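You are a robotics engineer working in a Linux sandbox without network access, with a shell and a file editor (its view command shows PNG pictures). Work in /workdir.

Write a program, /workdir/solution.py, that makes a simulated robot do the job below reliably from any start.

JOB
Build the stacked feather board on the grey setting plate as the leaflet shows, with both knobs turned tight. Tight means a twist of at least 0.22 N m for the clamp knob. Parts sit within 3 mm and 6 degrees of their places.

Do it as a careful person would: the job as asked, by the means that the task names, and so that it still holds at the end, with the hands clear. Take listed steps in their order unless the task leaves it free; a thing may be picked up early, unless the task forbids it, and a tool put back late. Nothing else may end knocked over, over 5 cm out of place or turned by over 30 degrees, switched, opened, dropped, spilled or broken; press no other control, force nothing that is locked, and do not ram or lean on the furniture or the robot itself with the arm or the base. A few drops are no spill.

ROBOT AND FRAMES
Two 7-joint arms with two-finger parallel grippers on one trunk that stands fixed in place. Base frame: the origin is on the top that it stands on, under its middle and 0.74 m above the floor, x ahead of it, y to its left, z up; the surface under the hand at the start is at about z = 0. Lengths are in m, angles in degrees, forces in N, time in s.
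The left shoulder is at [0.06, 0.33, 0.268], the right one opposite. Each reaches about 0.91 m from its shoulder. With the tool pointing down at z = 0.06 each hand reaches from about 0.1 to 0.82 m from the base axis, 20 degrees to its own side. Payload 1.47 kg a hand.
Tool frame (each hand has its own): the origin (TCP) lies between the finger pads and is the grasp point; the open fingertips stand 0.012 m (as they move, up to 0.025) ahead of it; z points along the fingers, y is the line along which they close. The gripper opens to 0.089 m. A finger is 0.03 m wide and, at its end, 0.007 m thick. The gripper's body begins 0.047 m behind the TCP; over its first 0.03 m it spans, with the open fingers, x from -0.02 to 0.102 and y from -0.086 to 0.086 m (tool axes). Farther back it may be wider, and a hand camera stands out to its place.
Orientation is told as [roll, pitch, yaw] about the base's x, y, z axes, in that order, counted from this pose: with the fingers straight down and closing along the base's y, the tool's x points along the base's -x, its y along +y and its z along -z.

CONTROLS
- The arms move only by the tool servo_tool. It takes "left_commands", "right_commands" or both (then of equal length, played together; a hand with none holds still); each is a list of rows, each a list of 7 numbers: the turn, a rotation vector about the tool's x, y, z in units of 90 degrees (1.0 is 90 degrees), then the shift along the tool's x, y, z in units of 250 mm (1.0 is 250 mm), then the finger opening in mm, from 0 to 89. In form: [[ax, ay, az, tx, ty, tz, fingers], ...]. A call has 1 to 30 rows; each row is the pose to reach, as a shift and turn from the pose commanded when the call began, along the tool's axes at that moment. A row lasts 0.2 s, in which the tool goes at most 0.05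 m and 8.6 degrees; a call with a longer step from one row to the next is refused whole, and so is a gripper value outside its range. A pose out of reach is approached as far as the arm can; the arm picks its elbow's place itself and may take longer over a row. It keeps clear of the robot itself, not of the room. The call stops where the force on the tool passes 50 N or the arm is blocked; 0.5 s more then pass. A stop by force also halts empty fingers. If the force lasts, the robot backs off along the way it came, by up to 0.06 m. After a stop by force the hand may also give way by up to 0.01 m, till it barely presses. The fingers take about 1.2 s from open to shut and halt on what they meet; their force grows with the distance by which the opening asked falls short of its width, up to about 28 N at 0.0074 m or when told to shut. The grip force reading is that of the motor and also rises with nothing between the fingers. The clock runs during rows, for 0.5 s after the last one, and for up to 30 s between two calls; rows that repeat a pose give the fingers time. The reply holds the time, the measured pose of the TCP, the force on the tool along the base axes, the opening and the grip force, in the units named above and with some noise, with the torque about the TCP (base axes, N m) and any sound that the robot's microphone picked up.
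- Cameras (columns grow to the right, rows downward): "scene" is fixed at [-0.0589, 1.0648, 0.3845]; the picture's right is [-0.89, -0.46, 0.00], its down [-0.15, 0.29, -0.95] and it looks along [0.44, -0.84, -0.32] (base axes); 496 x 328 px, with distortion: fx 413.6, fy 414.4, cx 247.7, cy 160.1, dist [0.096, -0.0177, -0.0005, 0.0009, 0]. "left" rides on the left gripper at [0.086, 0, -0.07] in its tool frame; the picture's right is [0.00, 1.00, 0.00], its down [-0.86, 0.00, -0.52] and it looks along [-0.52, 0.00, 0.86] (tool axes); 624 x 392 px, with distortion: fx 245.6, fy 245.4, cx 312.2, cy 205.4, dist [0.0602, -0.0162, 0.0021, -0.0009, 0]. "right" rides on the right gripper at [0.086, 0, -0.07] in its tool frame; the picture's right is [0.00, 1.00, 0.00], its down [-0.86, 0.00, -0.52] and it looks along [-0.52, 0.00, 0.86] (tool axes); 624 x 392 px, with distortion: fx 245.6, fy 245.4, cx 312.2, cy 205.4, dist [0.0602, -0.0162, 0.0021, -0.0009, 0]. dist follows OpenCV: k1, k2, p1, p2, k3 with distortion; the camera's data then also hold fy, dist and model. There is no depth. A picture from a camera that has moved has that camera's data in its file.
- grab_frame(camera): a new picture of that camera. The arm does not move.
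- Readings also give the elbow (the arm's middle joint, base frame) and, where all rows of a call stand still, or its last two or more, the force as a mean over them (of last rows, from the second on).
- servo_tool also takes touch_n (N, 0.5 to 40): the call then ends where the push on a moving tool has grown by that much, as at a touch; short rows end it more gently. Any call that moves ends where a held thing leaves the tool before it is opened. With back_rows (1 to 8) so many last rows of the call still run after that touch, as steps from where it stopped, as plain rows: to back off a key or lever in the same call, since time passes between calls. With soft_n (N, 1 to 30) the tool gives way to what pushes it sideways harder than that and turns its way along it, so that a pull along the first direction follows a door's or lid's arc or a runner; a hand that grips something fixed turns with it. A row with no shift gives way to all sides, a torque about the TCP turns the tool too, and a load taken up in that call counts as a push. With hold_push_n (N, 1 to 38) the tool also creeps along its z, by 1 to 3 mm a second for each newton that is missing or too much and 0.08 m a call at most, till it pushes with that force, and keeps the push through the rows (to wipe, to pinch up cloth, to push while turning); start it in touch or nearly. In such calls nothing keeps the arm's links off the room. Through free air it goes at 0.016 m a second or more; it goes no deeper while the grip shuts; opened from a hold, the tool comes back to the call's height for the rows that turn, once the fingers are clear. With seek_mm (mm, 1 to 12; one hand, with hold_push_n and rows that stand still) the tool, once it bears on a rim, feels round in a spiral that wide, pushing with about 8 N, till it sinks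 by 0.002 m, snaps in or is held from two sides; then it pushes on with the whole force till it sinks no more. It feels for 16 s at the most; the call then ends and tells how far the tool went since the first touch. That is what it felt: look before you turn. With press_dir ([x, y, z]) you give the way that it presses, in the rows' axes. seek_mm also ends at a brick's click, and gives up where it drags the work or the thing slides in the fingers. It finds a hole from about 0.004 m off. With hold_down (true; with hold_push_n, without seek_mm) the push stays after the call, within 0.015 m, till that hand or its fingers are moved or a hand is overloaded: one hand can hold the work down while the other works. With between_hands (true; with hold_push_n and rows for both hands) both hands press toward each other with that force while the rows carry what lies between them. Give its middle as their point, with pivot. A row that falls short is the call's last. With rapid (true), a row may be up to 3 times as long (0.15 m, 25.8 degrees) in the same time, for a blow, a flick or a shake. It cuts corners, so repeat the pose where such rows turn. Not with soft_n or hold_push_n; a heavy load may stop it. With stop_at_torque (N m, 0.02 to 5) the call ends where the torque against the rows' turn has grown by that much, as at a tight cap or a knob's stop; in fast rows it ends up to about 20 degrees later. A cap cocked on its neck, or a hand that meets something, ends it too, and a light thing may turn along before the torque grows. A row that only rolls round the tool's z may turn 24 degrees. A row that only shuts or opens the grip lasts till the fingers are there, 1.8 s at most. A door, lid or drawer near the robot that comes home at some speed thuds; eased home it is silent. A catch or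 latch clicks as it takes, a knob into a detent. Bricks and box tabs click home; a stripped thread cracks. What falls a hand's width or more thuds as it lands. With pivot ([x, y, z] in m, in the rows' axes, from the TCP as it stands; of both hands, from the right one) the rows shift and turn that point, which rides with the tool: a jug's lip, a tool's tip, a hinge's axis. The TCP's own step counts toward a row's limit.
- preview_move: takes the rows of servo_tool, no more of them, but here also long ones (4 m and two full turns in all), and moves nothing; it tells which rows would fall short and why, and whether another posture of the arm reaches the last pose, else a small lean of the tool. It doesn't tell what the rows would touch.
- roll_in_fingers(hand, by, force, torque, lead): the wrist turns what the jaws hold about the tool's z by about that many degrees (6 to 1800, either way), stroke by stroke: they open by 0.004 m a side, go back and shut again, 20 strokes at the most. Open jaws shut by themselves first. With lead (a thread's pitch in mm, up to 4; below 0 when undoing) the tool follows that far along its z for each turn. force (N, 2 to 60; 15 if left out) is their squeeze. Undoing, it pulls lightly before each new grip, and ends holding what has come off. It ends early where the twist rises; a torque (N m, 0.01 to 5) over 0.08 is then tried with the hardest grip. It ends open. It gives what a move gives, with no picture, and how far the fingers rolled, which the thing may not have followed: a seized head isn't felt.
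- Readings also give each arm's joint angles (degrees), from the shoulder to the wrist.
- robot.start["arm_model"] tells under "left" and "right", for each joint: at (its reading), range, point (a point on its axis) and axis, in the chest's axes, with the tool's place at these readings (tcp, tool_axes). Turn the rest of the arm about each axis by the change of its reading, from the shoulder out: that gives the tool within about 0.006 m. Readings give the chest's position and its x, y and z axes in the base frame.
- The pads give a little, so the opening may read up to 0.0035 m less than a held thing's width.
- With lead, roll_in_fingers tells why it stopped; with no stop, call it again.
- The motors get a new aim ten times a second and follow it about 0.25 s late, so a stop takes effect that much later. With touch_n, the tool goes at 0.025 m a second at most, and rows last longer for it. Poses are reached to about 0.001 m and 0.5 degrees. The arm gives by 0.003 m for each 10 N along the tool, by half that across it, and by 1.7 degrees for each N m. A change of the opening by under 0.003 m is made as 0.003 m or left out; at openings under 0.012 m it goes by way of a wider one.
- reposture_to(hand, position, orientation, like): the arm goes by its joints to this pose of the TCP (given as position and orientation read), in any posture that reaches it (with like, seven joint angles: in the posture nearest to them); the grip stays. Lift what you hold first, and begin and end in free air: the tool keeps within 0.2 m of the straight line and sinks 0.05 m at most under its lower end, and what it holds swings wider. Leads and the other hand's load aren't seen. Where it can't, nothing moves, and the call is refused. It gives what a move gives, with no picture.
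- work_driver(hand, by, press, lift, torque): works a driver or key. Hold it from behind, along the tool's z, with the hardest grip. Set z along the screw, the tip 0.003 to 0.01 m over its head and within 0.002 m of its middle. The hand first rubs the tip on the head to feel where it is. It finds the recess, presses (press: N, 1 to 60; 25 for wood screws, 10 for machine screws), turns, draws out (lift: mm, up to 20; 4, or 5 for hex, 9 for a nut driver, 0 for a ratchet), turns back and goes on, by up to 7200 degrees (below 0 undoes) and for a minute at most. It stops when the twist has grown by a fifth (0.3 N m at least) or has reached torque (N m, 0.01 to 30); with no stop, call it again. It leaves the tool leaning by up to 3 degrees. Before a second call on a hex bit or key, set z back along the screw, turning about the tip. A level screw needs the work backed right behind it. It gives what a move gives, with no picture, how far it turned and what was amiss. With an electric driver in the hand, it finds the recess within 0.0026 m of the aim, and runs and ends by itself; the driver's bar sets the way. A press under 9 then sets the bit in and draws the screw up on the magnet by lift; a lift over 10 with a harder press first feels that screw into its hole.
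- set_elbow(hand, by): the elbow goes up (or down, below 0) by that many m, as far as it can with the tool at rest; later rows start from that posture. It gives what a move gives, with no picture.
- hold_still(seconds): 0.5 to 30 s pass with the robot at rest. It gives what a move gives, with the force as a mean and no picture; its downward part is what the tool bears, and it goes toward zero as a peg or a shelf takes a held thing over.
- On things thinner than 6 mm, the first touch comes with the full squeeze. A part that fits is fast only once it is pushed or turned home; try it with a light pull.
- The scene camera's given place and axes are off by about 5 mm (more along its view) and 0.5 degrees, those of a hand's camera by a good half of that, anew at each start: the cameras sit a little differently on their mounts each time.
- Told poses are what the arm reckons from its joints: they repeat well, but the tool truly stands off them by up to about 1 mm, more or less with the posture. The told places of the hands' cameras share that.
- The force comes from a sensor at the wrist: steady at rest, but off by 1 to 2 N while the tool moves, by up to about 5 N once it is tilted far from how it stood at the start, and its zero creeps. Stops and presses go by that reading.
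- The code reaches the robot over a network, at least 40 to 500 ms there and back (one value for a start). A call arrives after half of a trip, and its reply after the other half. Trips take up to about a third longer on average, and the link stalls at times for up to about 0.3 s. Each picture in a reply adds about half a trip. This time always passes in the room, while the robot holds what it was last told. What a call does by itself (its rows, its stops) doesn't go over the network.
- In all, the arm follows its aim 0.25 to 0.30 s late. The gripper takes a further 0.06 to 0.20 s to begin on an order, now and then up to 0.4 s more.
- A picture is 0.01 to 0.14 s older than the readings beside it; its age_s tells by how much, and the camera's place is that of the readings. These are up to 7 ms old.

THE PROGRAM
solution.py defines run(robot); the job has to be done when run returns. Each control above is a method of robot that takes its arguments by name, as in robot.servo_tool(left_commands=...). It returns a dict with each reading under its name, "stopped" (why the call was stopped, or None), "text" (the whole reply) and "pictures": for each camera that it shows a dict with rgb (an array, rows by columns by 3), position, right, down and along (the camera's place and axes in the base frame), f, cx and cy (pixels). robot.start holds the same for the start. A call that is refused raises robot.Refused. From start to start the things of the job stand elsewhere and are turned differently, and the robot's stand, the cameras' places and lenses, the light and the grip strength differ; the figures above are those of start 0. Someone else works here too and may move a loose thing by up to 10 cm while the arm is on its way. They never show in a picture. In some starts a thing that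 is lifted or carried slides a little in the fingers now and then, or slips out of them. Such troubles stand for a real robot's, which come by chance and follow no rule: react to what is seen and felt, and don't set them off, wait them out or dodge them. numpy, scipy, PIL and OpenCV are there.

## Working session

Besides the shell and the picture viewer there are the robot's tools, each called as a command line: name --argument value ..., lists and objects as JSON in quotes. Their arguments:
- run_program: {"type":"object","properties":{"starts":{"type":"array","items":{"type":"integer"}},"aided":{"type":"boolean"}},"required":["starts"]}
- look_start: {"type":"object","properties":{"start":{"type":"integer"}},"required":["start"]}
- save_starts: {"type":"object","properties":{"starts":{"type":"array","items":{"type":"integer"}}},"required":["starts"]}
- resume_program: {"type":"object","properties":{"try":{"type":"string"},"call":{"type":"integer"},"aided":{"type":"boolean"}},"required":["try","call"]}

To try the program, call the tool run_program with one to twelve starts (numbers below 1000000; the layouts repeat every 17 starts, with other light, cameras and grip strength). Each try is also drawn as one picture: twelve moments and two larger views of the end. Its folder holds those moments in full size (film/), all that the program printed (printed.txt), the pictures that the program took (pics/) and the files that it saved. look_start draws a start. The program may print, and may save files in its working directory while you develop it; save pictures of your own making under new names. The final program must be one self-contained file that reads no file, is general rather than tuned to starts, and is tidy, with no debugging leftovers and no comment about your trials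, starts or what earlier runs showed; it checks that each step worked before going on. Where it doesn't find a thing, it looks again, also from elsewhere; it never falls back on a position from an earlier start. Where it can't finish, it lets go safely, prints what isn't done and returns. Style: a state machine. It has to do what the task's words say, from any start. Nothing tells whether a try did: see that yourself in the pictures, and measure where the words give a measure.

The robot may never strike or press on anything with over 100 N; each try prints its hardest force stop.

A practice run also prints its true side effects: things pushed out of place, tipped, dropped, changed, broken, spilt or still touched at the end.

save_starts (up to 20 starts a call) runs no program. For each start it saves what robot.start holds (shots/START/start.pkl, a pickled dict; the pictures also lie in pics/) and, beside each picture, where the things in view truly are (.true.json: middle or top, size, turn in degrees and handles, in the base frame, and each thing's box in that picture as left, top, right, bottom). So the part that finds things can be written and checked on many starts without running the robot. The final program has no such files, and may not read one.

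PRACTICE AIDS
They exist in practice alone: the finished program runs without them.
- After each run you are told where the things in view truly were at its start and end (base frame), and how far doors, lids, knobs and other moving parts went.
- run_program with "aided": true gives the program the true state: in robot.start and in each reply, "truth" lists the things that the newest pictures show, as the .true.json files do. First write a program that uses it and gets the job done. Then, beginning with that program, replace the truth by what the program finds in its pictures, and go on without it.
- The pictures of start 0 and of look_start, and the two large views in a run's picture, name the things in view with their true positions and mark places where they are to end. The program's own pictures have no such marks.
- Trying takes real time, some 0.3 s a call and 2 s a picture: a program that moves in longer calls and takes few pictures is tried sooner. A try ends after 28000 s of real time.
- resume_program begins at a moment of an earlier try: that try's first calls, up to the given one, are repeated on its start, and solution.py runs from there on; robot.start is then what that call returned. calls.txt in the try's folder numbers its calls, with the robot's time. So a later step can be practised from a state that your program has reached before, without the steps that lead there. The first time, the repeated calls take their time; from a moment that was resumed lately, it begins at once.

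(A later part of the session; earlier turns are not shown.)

run_program --starts '[83,84,85,86,87,88,89,90,91,92,93,94]'

```text
start 83: the program ran to its end; ended at 1282 s after 784 calls; force stops 0; side effects: none; picture: runs/044_start83/film.png
truly, at the start (base frame, m): mitre bar middle [0.442, 0.211, 0.045], turned -96.0 degrees; feather board body middle [0.236, 0.507, 0.01], turned -146.0 degrees; feather middle [0.272, 0.043, 0.008], turned 16.0 degrees; feather middle [0.395, -0.238, 0.008], turned 22.0 degrees; feather middle [0.278, -0.063, 0.008], turned 143.0 degrees; feather middle [0.486, 0.032, 0.008], turned 102.0 degrees; feather middle [0.24, -0.166, 0.008], turned -116.0 degrees; feather board body middle [0.45, 0.438, 0.01], turned -104.0 degrees; feather middle [0.446, -0.15, 0.008], turned -54.0 degrees; feather middle [0.349, 0.008, 0.008], turned 117.0 degrees; feather middle [0.198, 0.191, 0.008], turned 142.0 degrees; feather middle [0.601, -0.072, 0.008], turned 116.0 degrees; feather middle [0.245, -0.265, 0.008], turned 25.0 degrees; spacer middle [0.499, 0.097, 0.014], turned 68.0 degrees; spacer middle [0.181, 0.292, 0.014], turned 149.0 degrees; clamp knob middle [0.455, -0.054, 0.013], turned -52.0 degrees
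truly, at the end (base frame, m): mitre bar middle [0.35, 0.22, 0.053], turned 90.0 degrees; feather board body middle [0.343, 0.219, 0.074], turned -90.0 degrees; feather middle [0.289, 0.252, 0.029], turned -91.0 degrees; feather middle [0.289, 0.22, 0.029], turned -91.0 degrees; feather middle [0.289, 0.187, 0.076], turned -91.0 degrees; feather middle [0.29, 0.188, 0.029], turned -91.0 degrees; feather middle [0.289, 0.284, 0.029], turned -91.0 degrees; feather board body middle [0.343, 0.22, 0.028], turned -90.0 degrees; feather middle [0.29, 0.219, 0.076], turned -90.0 degrees; feather middle [0.289, 0.283, 0.076], turned -90.0 degrees; feather middle [0.29, 0.156, 0.029], turned -90.0 degrees; feather middle [0.29, 0.251, 0.076], turned -90.0 degrees; feather middle [0.289, 0.156, 0.076], turned -91.0 degrees; spacer middle [0.35, 0.298, 0.051], turned 97.0 degrees; spacer middle [0.35, 0.142, 0.051], turned 172.0 degrees; clamp knob middle [0.351, 0.297, 0.096], turned -59.0 degrees
take: the body has been moved
line_up: the body has slid in the fingers
carry: the left arm was stopped (stopped (left hand): the held thing left the tool; the commanded pose is now the measured one)
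lower: the feather has slid in the fingers
line_up: the feather has slid in the fingers
line_up: the feather has slid in the fingers
approach: the left arm has no clear route
approach: the left arm has no clear route
approach: the left arm has no clear route
approach: the left arm has no clear route
The feather board is built.

start 84: the program ran to its end; ended at 1098 s after 617 calls; force stops 0; side effects: none; picture: runs/044_start84/film.png
truly, at the start (base frame, m): mitre bar middle [0.453, 0.276, 0.045], turned -89.0 degrees; feather board body middle [0.147, 0.568, 0.01], turned -99.0 degrees; feather middle [0.296, 0.089, 0.008], turned 148.0 degrees; feather middle [0.191, 0.357, 0.008], turned 44.0 degrees; feather middle [0.45, 0.051, 0.008], turned 134.0 degrees; feather middle [0.408, -0.052, 0.008], turned 55.0 degrees; feather board body middle [0.335, 0.535, 0.01], turned 59.0 degrees; feather middle [0.5, 0.338, 0.008], turned 178.0 degrees; feather middle [0.21, 0.233, 0.008], turned 96.0 degrees; feather middle [0.511, -0.041, 0.008], turned 3.0 degrees; feather middle [0.099, -0.019, 0.008], turned -71.0 degrees; spacer middle [0.391, -0.223, 0.014], turned -133.0 degrees; clamp knob middle [0.331, 0.017, 0.013], turned 111.0 degrees; clamp knob middle [0.408, 0.13, 0.013], turned 103.0 degrees; feather board leaflet middle [0.644, 0.27, 0.133], turned -90.0 degrees
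truly, at the end (base frame, m): mitre bar middle [0.35, 0.271, 0.053], turned -90.0 degrees; feather board body middle [0.343, 0.271, 0.028], turned -91.0 degrees; feather middle [0.29, 0.272, 0.029], turned -91.0 degrees; feather middle [0.29, 0.272, 0.076], turned -91.0 degrees; feather middle [0.289, 0.208, 0.029], turned -92.0 degrees; feather middle [0.29, 0.24, 0.029], turned -91.0 degrees; feather middle [0.29, 0.304, 0.029], turned -92.0 degrees; feather board body middle [0.343, 0.271, 0.074], turned -91.0 degrees; feather middle [0.29, 0.304, 0.076], turned -91.0 degrees; feather middle [0.291, 0.336, 0.076], turned -91.0 degrees; feather middle [0.289, 0.208, 0.076], turned -92.0 degrees; feather middle [0.291, 0.336, 0.029], turned -92.0 degrees; feather middle [0.289, 0.24, 0.076], turned -92.0 degrees; spacer middle [0.35, 0.349, 0.051], turned -72.0 degrees; spacer middle [0.35, 0.193, 0.051], turned 37.0 degrees; clamp knob middle [0.35, 0.349, 0.096], turned 130.0 degrees
approach: the left arm has no clear route
The feather board is built.

start 85: the program ran to its end; ended at 1140 s after 657 calls; force stops 0; side effects: none; picture: runs/044_start85/film.png
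truly, at the start (base frame, m): mitre bar middle [0.441, 0.225, 0.045], turned -91.0 degrees; feather board body middle [0.232, 0.51, 0.01], turned -99.0 degrees; feather middle [0.392, -0.022, 0.008], turned 152.0 degrees; feather middle [0.503, 0.154, 0.008], turned -108.0 degrees; feather middle [0.339, 0.053, 0.008], turned -179.0 degrees; feather middle [0.188, 0.163, 0.008], turned -107.0 degrees; feather board body middle [0.433, 0.463, 0.01], turned 103.0 degrees; feather middle [0.417, 0.066, 0.008], turned -73.0 degrees; feather middle [0.187, 0.038, 0.008], turned 179.0 degrees; feather middle [0.27, -0.006, 0.008], turned 37.0 degrees; feather middle [0.498, -0.102, 0.008], turned 166.0 degrees; spacer middle [0.224, 0.242, 0.014], turned -171.0 degrees; spacer middle [0.488, 0.292, 0.014], turned -143.0 degrees; clamp knob middle [0.324, -0.211, 0.013], turned 79.0 degrees; clamp knob middle [0.614, -0.189, 0.013], turned 53.0 degrees; feather board leaflet middle [0.644, 0.22, 0.133], turned -90.0 degrees
truly, at the end (base frame, m): mitre bar middle [0.35, 0.221, 0.053], turned -90.0 degrees; feather board body middle [0.343, 0.22, 0.028], turned -90.0 degrees; feather middle [0.29, 0.252, 0.076], turned -91.0 degrees; feather middle [0.289, 0.284, 0.029], turned -91.0 degrees; feather middle [0.289, 0.156, 0.029], turned -91.0 degrees; feather middle [0.29, 0.188, 0.076], turned -91.0 degrees; feather middle [0.289, 0.252, 0.029], turned -91.0 degrees; feather board body middle [0.344, 0.22, 0.074], turned -90.0 degrees; feather middle [0.29, 0.156, 0.076], turned -91.0 degrees; feather middle [0.289, 0.221, 0.029], turned -91.0 degrees; feather middle [0.29, 0.284, 0.076], turned -91.0 degrees; feather middle [0.29, 0.22, 0.076], turned -91.0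 degrees; feather middle [0.289, 0.188, 0.029], turned -91.0 degrees; spacer middle [0.35, 0.298, 0.051], turned -143.0 degrees; spacer middle [0.35, 0.142, 0.051], turned -142.0 degrees; clamp knob middle [0.35, 0.3, 0.096], turned 98.0 degrees
line_up: the body has slid in the fingers
take: the feather has been moved
The feather board is built.

start 86: the program ran to its end; ended at 1413 s after 750 calls; force stops 0; side effects: none; picture: runs/044_start86/film.png
truly, at the start (base frame, m): mitre bar middle [0.463, 0.31, 0.045], turned -85.0 degrees; feather board body middle [0.219, 0.496, 0.01], turned 37.0 degrees; feather middle [0.522, -0.13, 0.008], turned 85.0 degrees; feather middle [0.211, 0.354, 0.008], turned -71.0 degrees; feather middle [0.343, 0.042, 0.008], turned 68.0 degrees; feather middle [0.473, -0.05, 0.008], turned 174.0 degrees; feather middle [0.224, -0.09, 0.008], turned -52.0 degrees; feather board body middle [0.415, 0.524, 0.01], turned -99.0 degrees; feather middle [0.317, -0.139, 0.008], turned 16.0 degrees; feather middle [0.482, 0.139, 0.008], turned 166.0 degrees; feather middle [0.207, 0.106, 0.008], turned -25.0 degrees; feather middle [0.619, 0.044, 0.008], turned 129.0 degrees; feather middle [0.389, -0.079, 0.008], turned -178.0 degrees; spacer middle [0.446, 0.013, 0.014], turned 41.0 degrees; spacer middle [0.417, 0.078, 0.014], turned 53.0 degrees; clamp knob middle [0.161, 0.233, 0.013], turned -126.0 degrees
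truly, at the end (base frame, m): mitre bar middle [0.35, 0.271, 0.053], turned -90.0 degrees; feather board body middle [0.342, 0.271, 0.074], turned -90.0 degrees; feather middle [0.288, 0.271, 0.076], turned -91.0 degrees; feather middle [0.288, 0.207, 0.029], turned -91.0 degrees; feather middle [0.289, 0.303, 0.076], turned -91.0 degrees; feather middle [0.289, 0.271, 0.029], turned -92.0 degrees; feather middle [0.29, 0.335, 0.029], turned -91.0 degrees; feather board body middle [0.343, 0.271, 0.028], turned -90.0 degrees; feather middle [0.289, 0.335, 0.076], turned -91.0 degrees; feather middle [0.289, 0.239, 0.076], turned -91.0 degrees; feather middle [0.289, 0.239, 0.029], turned -91.0 degrees; feather middle [0.288, 0.207, 0.076], turned -91.0 degrees; feather middle [0.29, 0.303, 0.029], turned -92.0 degrees; spacer middle [0.35, 0.193, 0.051], turned 37.0 degrees; clamp knob middle [0.349, 0.192, 0.096], turned -121.0 degrees; clamp knob middle [0.351, 0.348, 0.096], turned -14.0 degrees
carry: the left arm has no clear route
carry: the left arm has no clear route
carry: the left arm has no clear route
carry: the left arm has no clear route
The feather board is built.

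start 87: the program ran to its end; ended at 1316 s after 662 calls; force stops 0; side effects: none; picture: runs/044_start87/film.png
truly, at the start (base frame, m): mitre bar middle [0.437, 0.291, 0.045], turned -98.0 degrees; feather board body middle [0.14, 0.506, 0.01], turned -137.0 degrees; feather middle [0.499, 0.304, 0.008], turned -15.0 degrees; feather middle [0.213, 0.204, 0.008], turned -1.0 degrees; feather middle [0.356, 0.139, 0.008], turned -177.0 degrees; feather middle [0.559, -0.009, 0.008], turned -59.0 degrees; feather middle [0.203, -0.09, 0.008], turned -37.0 degrees; feather board body middle [0.386, 0.674, 0.01], turned -87.0 degrees; feather middle [0.527, -0.076, 0.008], turned -96.0 degrees; feather middle [0.368, 0.221, 0.008], turned 95.0 degrees; feather middle [0.07, 0.189, 0.008], turned -80.0 degrees; feather middle [0.489, 0.132, 0.008], turned -62.0 degrees; feather middle [0.422, 0.06, 0.008], turned -43.0 degrees; spacer middle [0.333, 0.002, 0.014], turned 90.0 degrees; spacer middle [0.589, 0.12, 0.014], turned -65.0 degrees; clamp knob middle [0.279, 0.111, 0.013], turned 18.0 degrees
truly, at the end (base frame, m): mitre bar middle [0.35, 0.37, 0.053], turned -90.0 degrees; feather board body middle [0.343, 0.37, 0.074], turned -90.0 degrees; feather middle [0.288, 0.305, 0.029], turned -91.0 degrees; feather middle [0.289, 0.305, 0.076], turned -90.0 degrees; feather middle [0.289, 0.433, 0.029], turned -91.0 degrees; feather middle [0.289, 0.369, 0.029], turned -91.0 degrees; feather middle [0.29, 0.401, 0.076], turned -90.0 degrees; feather board body middle [0.342, 0.369, 0.028], turned -90.0 degrees; feather middle [0.289, 0.337, 0.076], turned -90.0 degrees; feather middle [0.289, 0.337, 0.029], turned -91.0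 degrees; feather middle [0.289, 0.369, 0.076], turned -90.0 degrees; feather middle [0.288, 0.401, 0.029], turned -91.0 degrees; feather middle [0.289, 0.433, 0.076], turned -89.0 degrees; spacer middle [0.349, 0.292, 0.051], turned -35.0 degrees; clamp knob middle [0.351, 0.292, 0.096], turned 17.0 degrees; clamp knob middle [0.351, 0.447, 0.096], turned -49.0 degrees
The feather board is built.

start 88: the program ran to its end; ended at 1241 s after 631 calls; force stops 0; side effects: none; picture: runs/044_start88/film.png
truly, at the start (base frame, m): mitre bar middle [0.448, 0.202, 0.045], turned -93.0 degrees; feather board body middle [0.229, 0.396, 0.01], turned 20.0 degrees; feather middle [0.507, 0.173, 0.008], turned 152.0 degrees; feather middle [0.108, -0.044, 0.008], turned -121.0 degrees; feather middle [0.255, -0.304, 0.008], turned 135.0 degrees; feather middle [0.259, -0.105, 0.008], turned -162.0 degrees; feather middle [0.614, -0.114, 0.008], turned -49.0 degrees; feather board body middle [0.418, 0.431, 0.01], turned -92.0 degrees; feather middle [0.51, -0.255, 0.008], turned 16.0 degrees; feather middle [0.342, -0.031, 0.008], turned 31.0 degrees; feather middle [0.169, 0.234, 0.008], turned -84.0 degrees; feather middle [0.22, -0.006, 0.008], turned 143.0 degrees; feather middle [0.44, 0.043, 0.008], turned 104.0 degrees; spacer middle [0.5, 0.005, 0.014], turned 172.0 degrees; spacer middle [0.635, -0.05, 0.014], turned 173.0 degrees; clamp knob middle [0.429, -0.203, 0.013], turned 131.0 degrees
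truly, at the end (base frame, m): mitre bar middle [0.35, 0.171, 0.053], turned -90.0 degrees; feather board body middle [0.342, 0.17, 0.074], turned -90.0 degrees; feather middle [0.289, 0.202, 0.076], turned -91.0 degrees; feather middle [0.289, 0.235, 0.029], turned -91.0 degrees; feather middle [0.288, 0.107, 0.076], turned -91.0 degrees; feather middle [0.289, 0.203, 0.029], turned -92.0 degrees; feather middle [0.289, 0.171, 0.029], turned -91.0 degrees; feather board body middle [0.343, 0.171, 0.028], turned -90.0 degrees; feather middle [0.289, 0.138, 0.076], turned -91.0 degrees; feather middle [0.289, 0.107, 0.029], turned -91.0 degrees; feather middle [0.289, 0.139, 0.029], turned -91.0 degrees; feather middle [0.289, 0.234, 0.076], turned -91.0 degrees; feather middle [0.288, 0.17, 0.076], turned -91.0 degrees; spacer middle [0.35, 0.249, 0.051], turned 172.0 degrees; spacer middle [0.35, 0.093, 0.051], turned -66.0 degrees; clamp knob middle [0.349, 0.093, 0.096], turned 141.0 degrees
The feather board is built.

start 89: the program ran to its end; ended at 1209 s after 664 calls; force stops 0; side effects: none; picture: runs/044_start89/film.png
truly, at the start (base frame, m): mitre bar middle [0.438, 0.093, 0.045], turned -88.0 degrees; feather board body middle [0.207, 0.284, 0.01], turned 89.0 degrees; feather middle [0.492, -0.025, 0.008], turned -2.0 degrees; feather middle [0.222, 0.057, 0.008], turned -162.0 degrees; feather middle [0.237, -0.124, 0.008], turned -57.0 degrees; feather middle [0.211, -0.205, 0.008], turned 53.0 degrees; feather board body middle [0.38, 0.385, 0.01], turned 67.0 degrees; feather middle [0.497, 0.087, 0.008], turned 171.0 degrees; feather middle [0.292, -0.36, 0.008], turned -10.0 degrees; feather middle [0.427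, -0.349, 0.008], turned -103.0 degrees; feather middle [0.295, -0.216, 0.008], turned -126.0 degrees; feather middle [0.327, -0.114, 0.008], turned -107.0 degrees; spacer middle [0.545, -0.306, 0.014], turned -5.0 degrees; spacer middle [0.362, -0.221, 0.014], turned 114.0 degrees; clamp knob middle [0.461, -0.112, 0.013], turned 70.0 degrees; clamp knob middle [0.486, -0.233, 0.013], turned -30.0 degrees
truly, at the end (base frame, m): mitre bar middle [0.35, 0.121, 0.053], turned -90.0 degrees; feather board body middle [0.343, 0.12, 0.074], turned -91.0 degrees; feather middle [0.29, 0.185, 0.029], turned -92.0 degrees; feather middle [0.288, 0.057, 0.076], turned -92.0 degrees; feather middle [0.29, 0.153, 0.029], turned -91.0 degrees; feather middle [0.29, 0.185, 0.076], turned -91.0 degrees; feather middle [0.289, 0.057, 0.029], turned -91.0 degrees; feather board body middle [0.343, 0.12, 0.028], turned -90.0 degrees; feather middle [0.289, 0.089, 0.029], turned -91.0 degrees; feather middle [0.288, 0.089, 0.076], turned -91.0 degrees; feather middle [0.289, 0.121, 0.076], turned -92.0 degrees; feather middle [0.29, 0.153, 0.076], turned -91.0 degrees; feather middle [0.289, 0.121, 0.029], turned -91.0 degrees; spacer middle [0.35, 0.042, 0.051], turned 55.0 degrees; spacer middle [0.351, 0.198, 0.051], turned 144.0 degrees; clamp knob middle [0.351, 0.199, 0.096], turned 46.0 degrees
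line_up: the feather has slid in the fingers
take: the left hand was stopped (stopped in row 5 (left hand): the held thing left the tool; the commanded pose is now the measured one)
The feather board is built.

start 90: the program ran to its end; ended at 1197 s after 671 calls; force stops 0; side effects: none; picture: runs/044_start90/film.png
truly, at the start (base frame, m): mitre bar middle [0.459, 0.478, 0.045], turned -93.0 degrees; feather board body middle [0.2, 0.742, 0.01], turned -53.0 degrees; feather middle [0.121, 0.465, 0.008], turned -122.0 degrees; feather middle [0.265, 0.216, 0.008], turned -87.0 degrees; feather middle [0.346, 0.116, 0.008], turned -137.0 degrees; feather middle [0.202, 0.362, 0.008], turned -2.0 degrees; feather board body middle [0.539, 0.783, 0.01], turned -19.0 degrees; feather middle [0.205, 0.045, 0.008], turned -29.0 degrees; feather middle [0.374, 0.243, 0.008], turned 179.0 degrees; feather middle [0.464, 0.124, 0.008], turned 97.0 degrees; feather middle [0.54, 0.172, 0.008], turned -154.0 degrees; feather middle [0.469, 0.3, 0.008], turned -89.0 degrees; spacer middle [0.499, 0.617, 0.014], turned -9.0 degrees; spacer middle [0.3, 0.31, 0.014], turned 46.0 degrees; clamp knob middle [0.516, 0.045, 0.013], turned 60.0 degrees; clamp knob middle [0.284, 0.009, 0.013], turned -81.0 degrees
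truly, at the end (base frame, m): mitre bar middle [0.35, 0.47, 0.053], turned -90.0 degrees; feather board body middle [0.343, 0.469, 0.028], turned -90.0 degrees; feather middle [0.29, 0.47, 0.076], turned -91.0 degrees; feather middle [0.29, 0.502, 0.076], turned -91.0 degrees; feather middle [0.289, 0.501, 0.029], turned -91.0 degrees; feather middle [0.29, 0.406, 0.029], turned -91.0 degrees; feather middle [0.289, 0.406, 0.076], turned -91.0 degrees; feather board body middle [0.343, 0.47, 0.074], turned -90.0 degrees; feather middle [0.29, 0.534, 0.076], turned -91.0 degrees; feather middle [0.29, 0.438, 0.029], turned -91.0 degrees; feather middle [0.29, 0.438, 0.076], turned -91.0 degrees; feather middle [0.289, 0.533, 0.029], turned -91.0 degrees; feather middle [0.29, 0.47, 0.029], turned -91.0 degrees; spacer middle [0.35, 0.548, 0.051], turned 76.0 degrees; clamp knob middle [0.35, 0.549, 0.096], turned 95.0 degrees; clamp knob middle [0.35, 0.391, 0.096], turned -49.0 degrees
take: the feather has been moved
approach: the left arm has no clear route
The feather board is built.

start 91: the program ran to its end; ended at 1161 s after 710 calls; force stops 0; side effects: none; picture: runs/044_start91/film.png
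truly, at the start (base frame, m): mitre bar middle [0.425, 0.271, 0.045], turned -100.0 degrees; feather board body middle [0.153, 0.487, 0.01], turned -89.0 degrees; feather middle [0.246, -0.027, 0.008], turned -52.0 degrees; feather middle [0.136, 0.143, 0.008], turned 115.0 degrees; feather middle [0.184, -0.096, 0.008], turned -89.0 degrees; feather middle [0.265, 0.055, 0.008], turned -176.0 degrees; feather middle [0.546, -0.08, 0.008], turned -93.0 degrees; feather board body middle [0.361, 0.497, 0.01], turned 106.0 degrees; feather middle [0.168, 0.293, 0.008], turned -50.0 degrees; feather middle [0.142, 0.077, 0.008], turned -2.0 degrees; feather middle [0.381, -0.007, 0.008], turned -175.0 degrees; feather middle [0.266, -0.111, 0.008], turned -150.0 degrees; feather middle [0.325, -0.224, 0.008], turned 34.0 degrees; spacer middle [0.424, 0.119, 0.014], turned 169.0 degrees; spacer middle [0.091, -0.032, 0.014], turned -123.0 degrees; clamp knob middle [0.367, 0.084, 0.013], turned -35.0 degrees
truly, at the end (base frame, m): mitre bar middle [0.3, 0.22, 0.053], turned -90.0 degrees; feather board body middle [0.293, 0.22, 0.074], turned -91.0 degrees; feather middle [0.239, 0.157, 0.076], turned -93.0 degrees; feather middle [0.239, 0.284, 0.029], turned -92.0 degrees; feather middle [0.241, 0.284, 0.076], turned -91.0 degrees; feather middle [0.24, 0.252, 0.076], turned -92.0 degrees; feather board body middle [0.293, 0.22, 0.028], turned -90.0 degrees; feather middle [0.239, 0.221, 0.076], turned -92.0 degrees; feather middle [0.239, 0.156, 0.029], turned -91.0 degrees; feather middle [0.239, 0.188, 0.029], turned -91.0 degrees; feather middle [0.239, 0.252, 0.029], turned -91.0 degrees; feather middle [0.239, 0.188, 0.076], turned -92.0 degrees;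 spacer middle [0.3, 0.298, 0.051], turned 172.0 degrees; spacer middle [0.3, 0.142, 0.051], turned -158.0 degrees; clamp knob middle [0.301, 0.142, 0.096], turned -16.0 degrees; clamp knob middle [0.301, 0.297, 0.096], turned -62.0 degrees
take: the body has been moved
approach: the right arm could not bring the feather to its place
carry: the feather is not between the fingers
The feather board is built.

start 92: the program ran to its end; ended at 1074 s after 618 calls; force stops 0; side effects: none; picture: runs/044_start92/film.png
truly, at the start (base frame, m): mitre bar middle [0.489, 0.125, 0.045], turned -84.0 degrees; feather board body middle [0.264, 0.364, 0.01], turned -91.0 degrees; feather middle [0.173, 0.087, 0.008], turned 98.0 degrees; feather middle [0.288, -0.166, 0.008], turned 32.0 degrees; feather middle [0.24, -0.063, 0.008], turned 42.0 degrees; feather middle [0.546, -0.328, 0.008], turned -157.0 degrees; feather middle [0.328, -0.261, 0.008], turned 109.0 degrees; feather board body middle [0.421, 0.406, 0.01], turned -105.0 degrees; feather middle [0.435, -0.249, 0.008], turned -58.0 degrees; feather middle [0.494, -0.141, 0.008], turned -41.0 degrees; feather middle [0.35, -0.093, 0.008], turned 103.0 degrees; feather middle [0.478, -0.022, 0.008], turned -15.0 degrees; feather middle [0.527, -0.25, 0.008], turned -49.0 degrees; spacer middle [0.17, 0.018, 0.014], turned -114.0 degrees; spacer middle [0.157, -0.161, 0.014], turned 149.0 degrees; clamp knob middle [0.397, -0.16, 0.013], turned 17.0 degrees
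truly, at the end (base frame, m): mitre bar middle [0.35, 0.12, 0.053], turned -90.0 degrees; feather board body middle [0.343, 0.12, 0.074], turned -90.0 degrees; feather middle [0.29, 0.184, 0.076], turned -91.0 degrees; feather middle [0.29, 0.088, 0.029], turned -91.0 degrees; feather middle [0.29, 0.088, 0.076], turned -91.0 degrees; feather middle [0.289, 0.056, 0.076], turned -91.0 degrees; feather middle [0.29, 0.056, 0.029], turned -91.0 degrees; feather board body middle [0.343, 0.12, 0.028], turned -90.0 degrees; feather middle [0.29, 0.184, 0.029], turned -90.0 degrees; feather middle [0.29, 0.152, 0.029], turned -91.0 degrees; feather middle [0.29, 0.152, 0.076], turned -91.0 degrees; feather middle [0.29, 0.12, 0.029], turned -91.0 degrees; feather middle [0.29, 0.12, 0.076], turned -91.0 degrees; spacer middle [0.35, 0.041, 0.051], turned 178.0 degrees; clamp knob middle [0.351, 0.198, 0.096], turned 23.0 degrees; clamp knob middle [0.35, 0.041, 0.096], turned -52.0 degrees
The feather board is built.

start 93: the program ran to its end; ended at 1377 s after 713 calls; force stops 0; side effects: none; picture: runs/044_start93/film.png
truly, at the start (base frame, m): mitre bar middle [0.451, -0.015, 0.045], turned -79.0 degrees; feather middle [0.238, -0.186, 0.008], turned -128.0 degrees; feather middle [0.351, -0.328, 0.008], turned -86.0 degrees; feather middle [0.461, -0.216, 0.008], turned -34.0 degrees; feather board body middle [0.377, 0.203, 0.01], turned -41.0 degrees; feather middle [0.518, -0.335, 0.008], turned -42.0 degrees; feather middle [0.279, -0.268, 0.008], turned 102.0 degrees; feather middle [0.189, -0.429, 0.008], turned 126.0 degrees; feather middle [0.3, -0.398, 0.008], turned -175.0 degrees; spacer middle [0.454, -0.482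, 0.014], turned -156.0 degrees; spacer middle [0.512, 0.041, 0.014], turned 81.0 degrees; clamp knob middle [0.425, -0.291, 0.013], turned -14.0 degrees; clamp knob middle [0.191, -0.337, 0.013], turned -14.0 degrees; feather board leaflet middle [0.644, -0.03, 0.133], turned -90.0 degrees; handle knob middle [0.33, -0.673, 0.076], turned -90.0 degrees; pusher handle middle [0.33, -0.77, 0.092], turned -90.0 degrees
truly, at the end (base frame, m): mitre bar middle [0.35, -0.03, 0.053], turned -90.0 degrees; feather board body middle [0.342, -0.03, 0.074], turned -90.0 degrees; feather middle [0.289, -0.03, 0.076], turned -91.0 degrees; feather middle [0.289, -0.061, 0.029], turned -92.0 degrees; feather middle [0.289, 0.034, 0.029], turned -91.0 degrees; feather board body middle [0.343, -0.03, 0.028], turned -90.0 degrees; feather middle [0.289, -0.094, 0.029], turned -91.0 degrees; feather middle [0.289, 0.002, 0.029], turned -91.0 degrees; feather middle [0.289, 0.003, 0.076], turned -92.0 degrees; feather middle [0.288, -0.094, 0.076], turned -91.0 degrees; feather middle [0.288, 0.034, 0.076], turned -91.0 degrees; spacer middle [0.35, -0.108, 0.051], turned -127.0 degrees; spacer middle [0.35, 0.048, 0.051], turned -138.0 degrees; clamp knob middle [0.351, 0.048, 0.096], turned -13.0 degrees; clamp knob middle [0.35, -0.109, 0.096], turned -90.0 degrees; handle knob middle [0.33, -0.673, 0.076], turned -90.0 degrees
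enter: the feather has slid in the fingers
enter: the feather has slid in the fingers
lower: the feather has slid in the fingers
The feather board is built.

start 94: the program ran to its end; ended at 1523 s after 867 calls; force stops 0; side effects: none; picture: runs/044_start94/film.png
truly, at the start (base frame, m): mitre bar middle [0.457, 0.625, 0.045], turned -104.0 degrees; feather board body middle [0.119, 0.697, 0.01], turned -7.0 degrees; feather middle [0.224, 0.442, 0.008], turned 38.0 degrees; feather middle [0.324, 0.223, 0.008], turned -24.0 degrees; feather middle [0.098, 0.422, 0.008], turned -44.0 degrees; feather middle [0.302, 0.373, 0.008], turned 17.0 degrees; feather middle [0.141, 0.257, 0.008], turned 157.0 degrees; feather board body middle [0.411, 0.842, 0.01], turned -86.0 degrees; feather middle [0.501, 0.322, 0.008], turned 21.0 degrees; feather middle [0.398, 0.196, 0.008], turned -173.0 degrees; feather middle [0.407, 0.335, 0.008], turned 151.0 degrees; feather middle [0.241, 0.118, 0.008], turned 139.0 degrees; spacer middle [0.437, 0.418, 0.014], turned 41.0 degrees; spacer middle [0.492, 0.466, 0.014], turned -158.0 degrees; clamp knob middle [0.475, 0.219, 0.013], turned 9.0 degrees; clamp knob middle [0.586, 0.204, 0.013], turned 136.0 degrees
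truly, at the end (base frame, m): mitre bar middle [0.35, 0.57, 0.053], turned -90.0 degrees; feather board body middle [0.342, 0.57, 0.028], turned -90.0 degrees; feather middle [0.289, 0.539, 0.076], turned -92.0 degrees; feather middle [0.288, 0.538, 0.029], turned -91.0 degrees; feather middle [0.289, 0.57, 0.076], turned -92.0 degrees; feather middle [0.288, 0.506, 0.029], turned -91.0 degrees; feather middle [0.289, 0.507, 0.076], turned -92.0 degrees; feather board body middle [0.343, 0.57, 0.074], turned -90.0 degrees; feather middle [0.289, 0.634, 0.076], turned -91.0 degrees; feather middle [0.288, 0.634, 0.029], turned -91.0 degrees; feather middle [0.289, 0.57, 0.029], turned -91.0 degrees; feather middle [0.289, 0.602, 0.076], turned -91.0 degrees; feather middle [0.288, 0.602, 0.029], turned -91.0 degrees; spacer middle [0.35, 0.648, 0.051], turned -128.0 degrees; clamp knob middle [0.35, 0.492, 0.096], turned 5.0 degrees; clamp knob middle [0.349, 0.649, 0.096], turned 151.0 degrees
line_up: the body has slid in the fingers
carry: the left arm was stopped (stopped (left hand): the held thing left the tool; the commanded pose is now the measured one)
take: the fingers met something beside the feather
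take: the feather is not between the fingers
take: the fingers met something beside the feather
take: the feather is not between the fingers
The feather board is built.
```

```bash
cd /workdir && ls runs/044_start83 runs/044_start83/film && python -c "
from PIL import Image
print(Image.open('runs/044_start83/film.png').size)
import glob
for f in sorted(glob.glob('runs/044_start83/film/*')): print(f, Image.open(f).size if f.endswith('png') else '')
"; tail -3 runs/044_start83/calls.txt | cut -c1-200
```

```text
runs/044_start83:
calls.txt
film
film.png
pics
printed.txt
solution.py

runs/044_start83/film:
00_0s.png
01_37s.png
02_100s.png
03_143s.png
04_204s.png
05_317s.png
06_440s.png
07_676s.png
08_791s.png
09_925s.png
10_1141s.png
11_1282s.png
(1280, 1000)
runs/044_start83/film/00_0s.png (640, 400)
runs/044_start83/film/01_37s.png (640, 400)
runs/044_start83/film/02_100s.png (640, 400)
runs/044_start83/film/03_143s.png (640, 400)
runs/044_start83/film/04_204s.png (640, 400)
runs/044_start83/film/05_317s.png (640, 400)
runs/044_start83/film/06_440s.png (640, 400)
runs/044_start83/film/07_676s.png (640, 400)
runs/044_start83/film/08_791s.png (640, 400)
runs/044_start83/film/09_925s.png (640, 400)
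runs/044_start83/film/10_1141s.png (640, 400)
runs/044_start83/film/11_1282s.png (640, 400)
770 1277.2 s grab_frame
771 1279.8 s reposture_to
772 1281.7 s reposture_to
```

View /workdir/runs/044_start83/film.png

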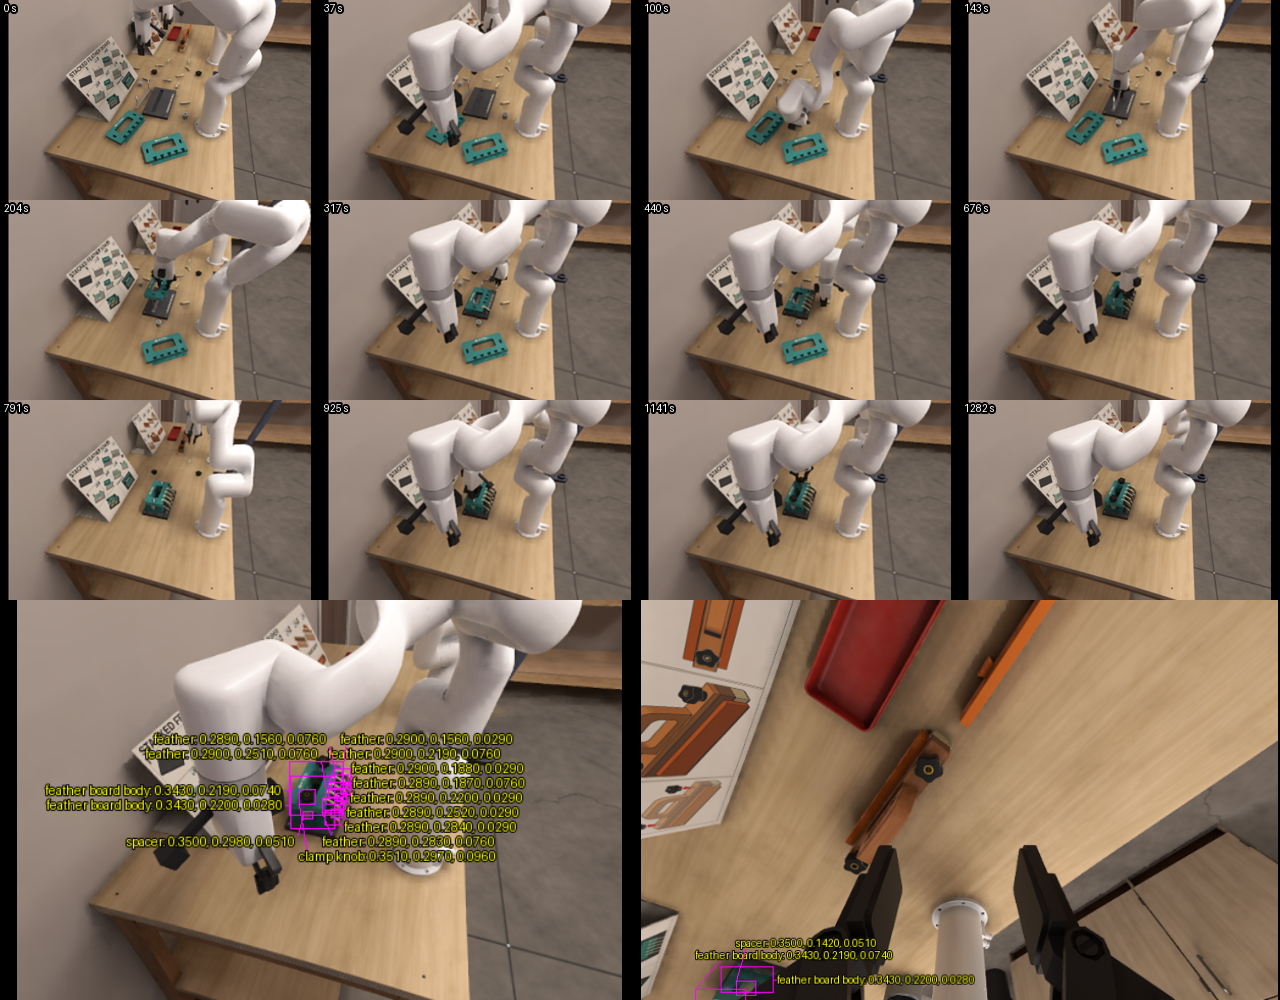

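```bash
cd /workdir && cat > dev/endsheet.py <<'EOF'
import sys, glob, cv2, numpy as np
run = sys.argv[1]
tiles = []
for d in sorted(glob.glob(f'runs/{run}_start*'), key=lambda s: int(s.split('start')[1])):
    pics = sorted(glob.glob(d + '/pics/*.png'), key=lambda s: int(s.split('/')[-1].split('_')[0]))
    pics = [p for p in pics if 'scene' not in p]
    im = cv2.imread(pics[-1])
    im = cv2.resize(im, (520, 327), interpolation=cv2.INTER_AREA)
    cv2.putText(im, d.split('_')[1] + ' ' + pics[-1].split('/')[-1], (5, 18), 0, 0.6, (0, 255, 255), 2)
    tiles.append(im)
while len(tiles) % 3: tiles.append(np.zeros_like(tiles[0]))
cv2.imwrite('v/a.png', np.vstack([np.hstack(tiles[i:i + 3]) for i in range(0, len(tiles), 3)]))
EOF
python dev/endsheet.py 044; ls runs/044_start83/pics | tail -4
```

```text
774_right.json
774_right.png
842_right.json
842_right.png
```

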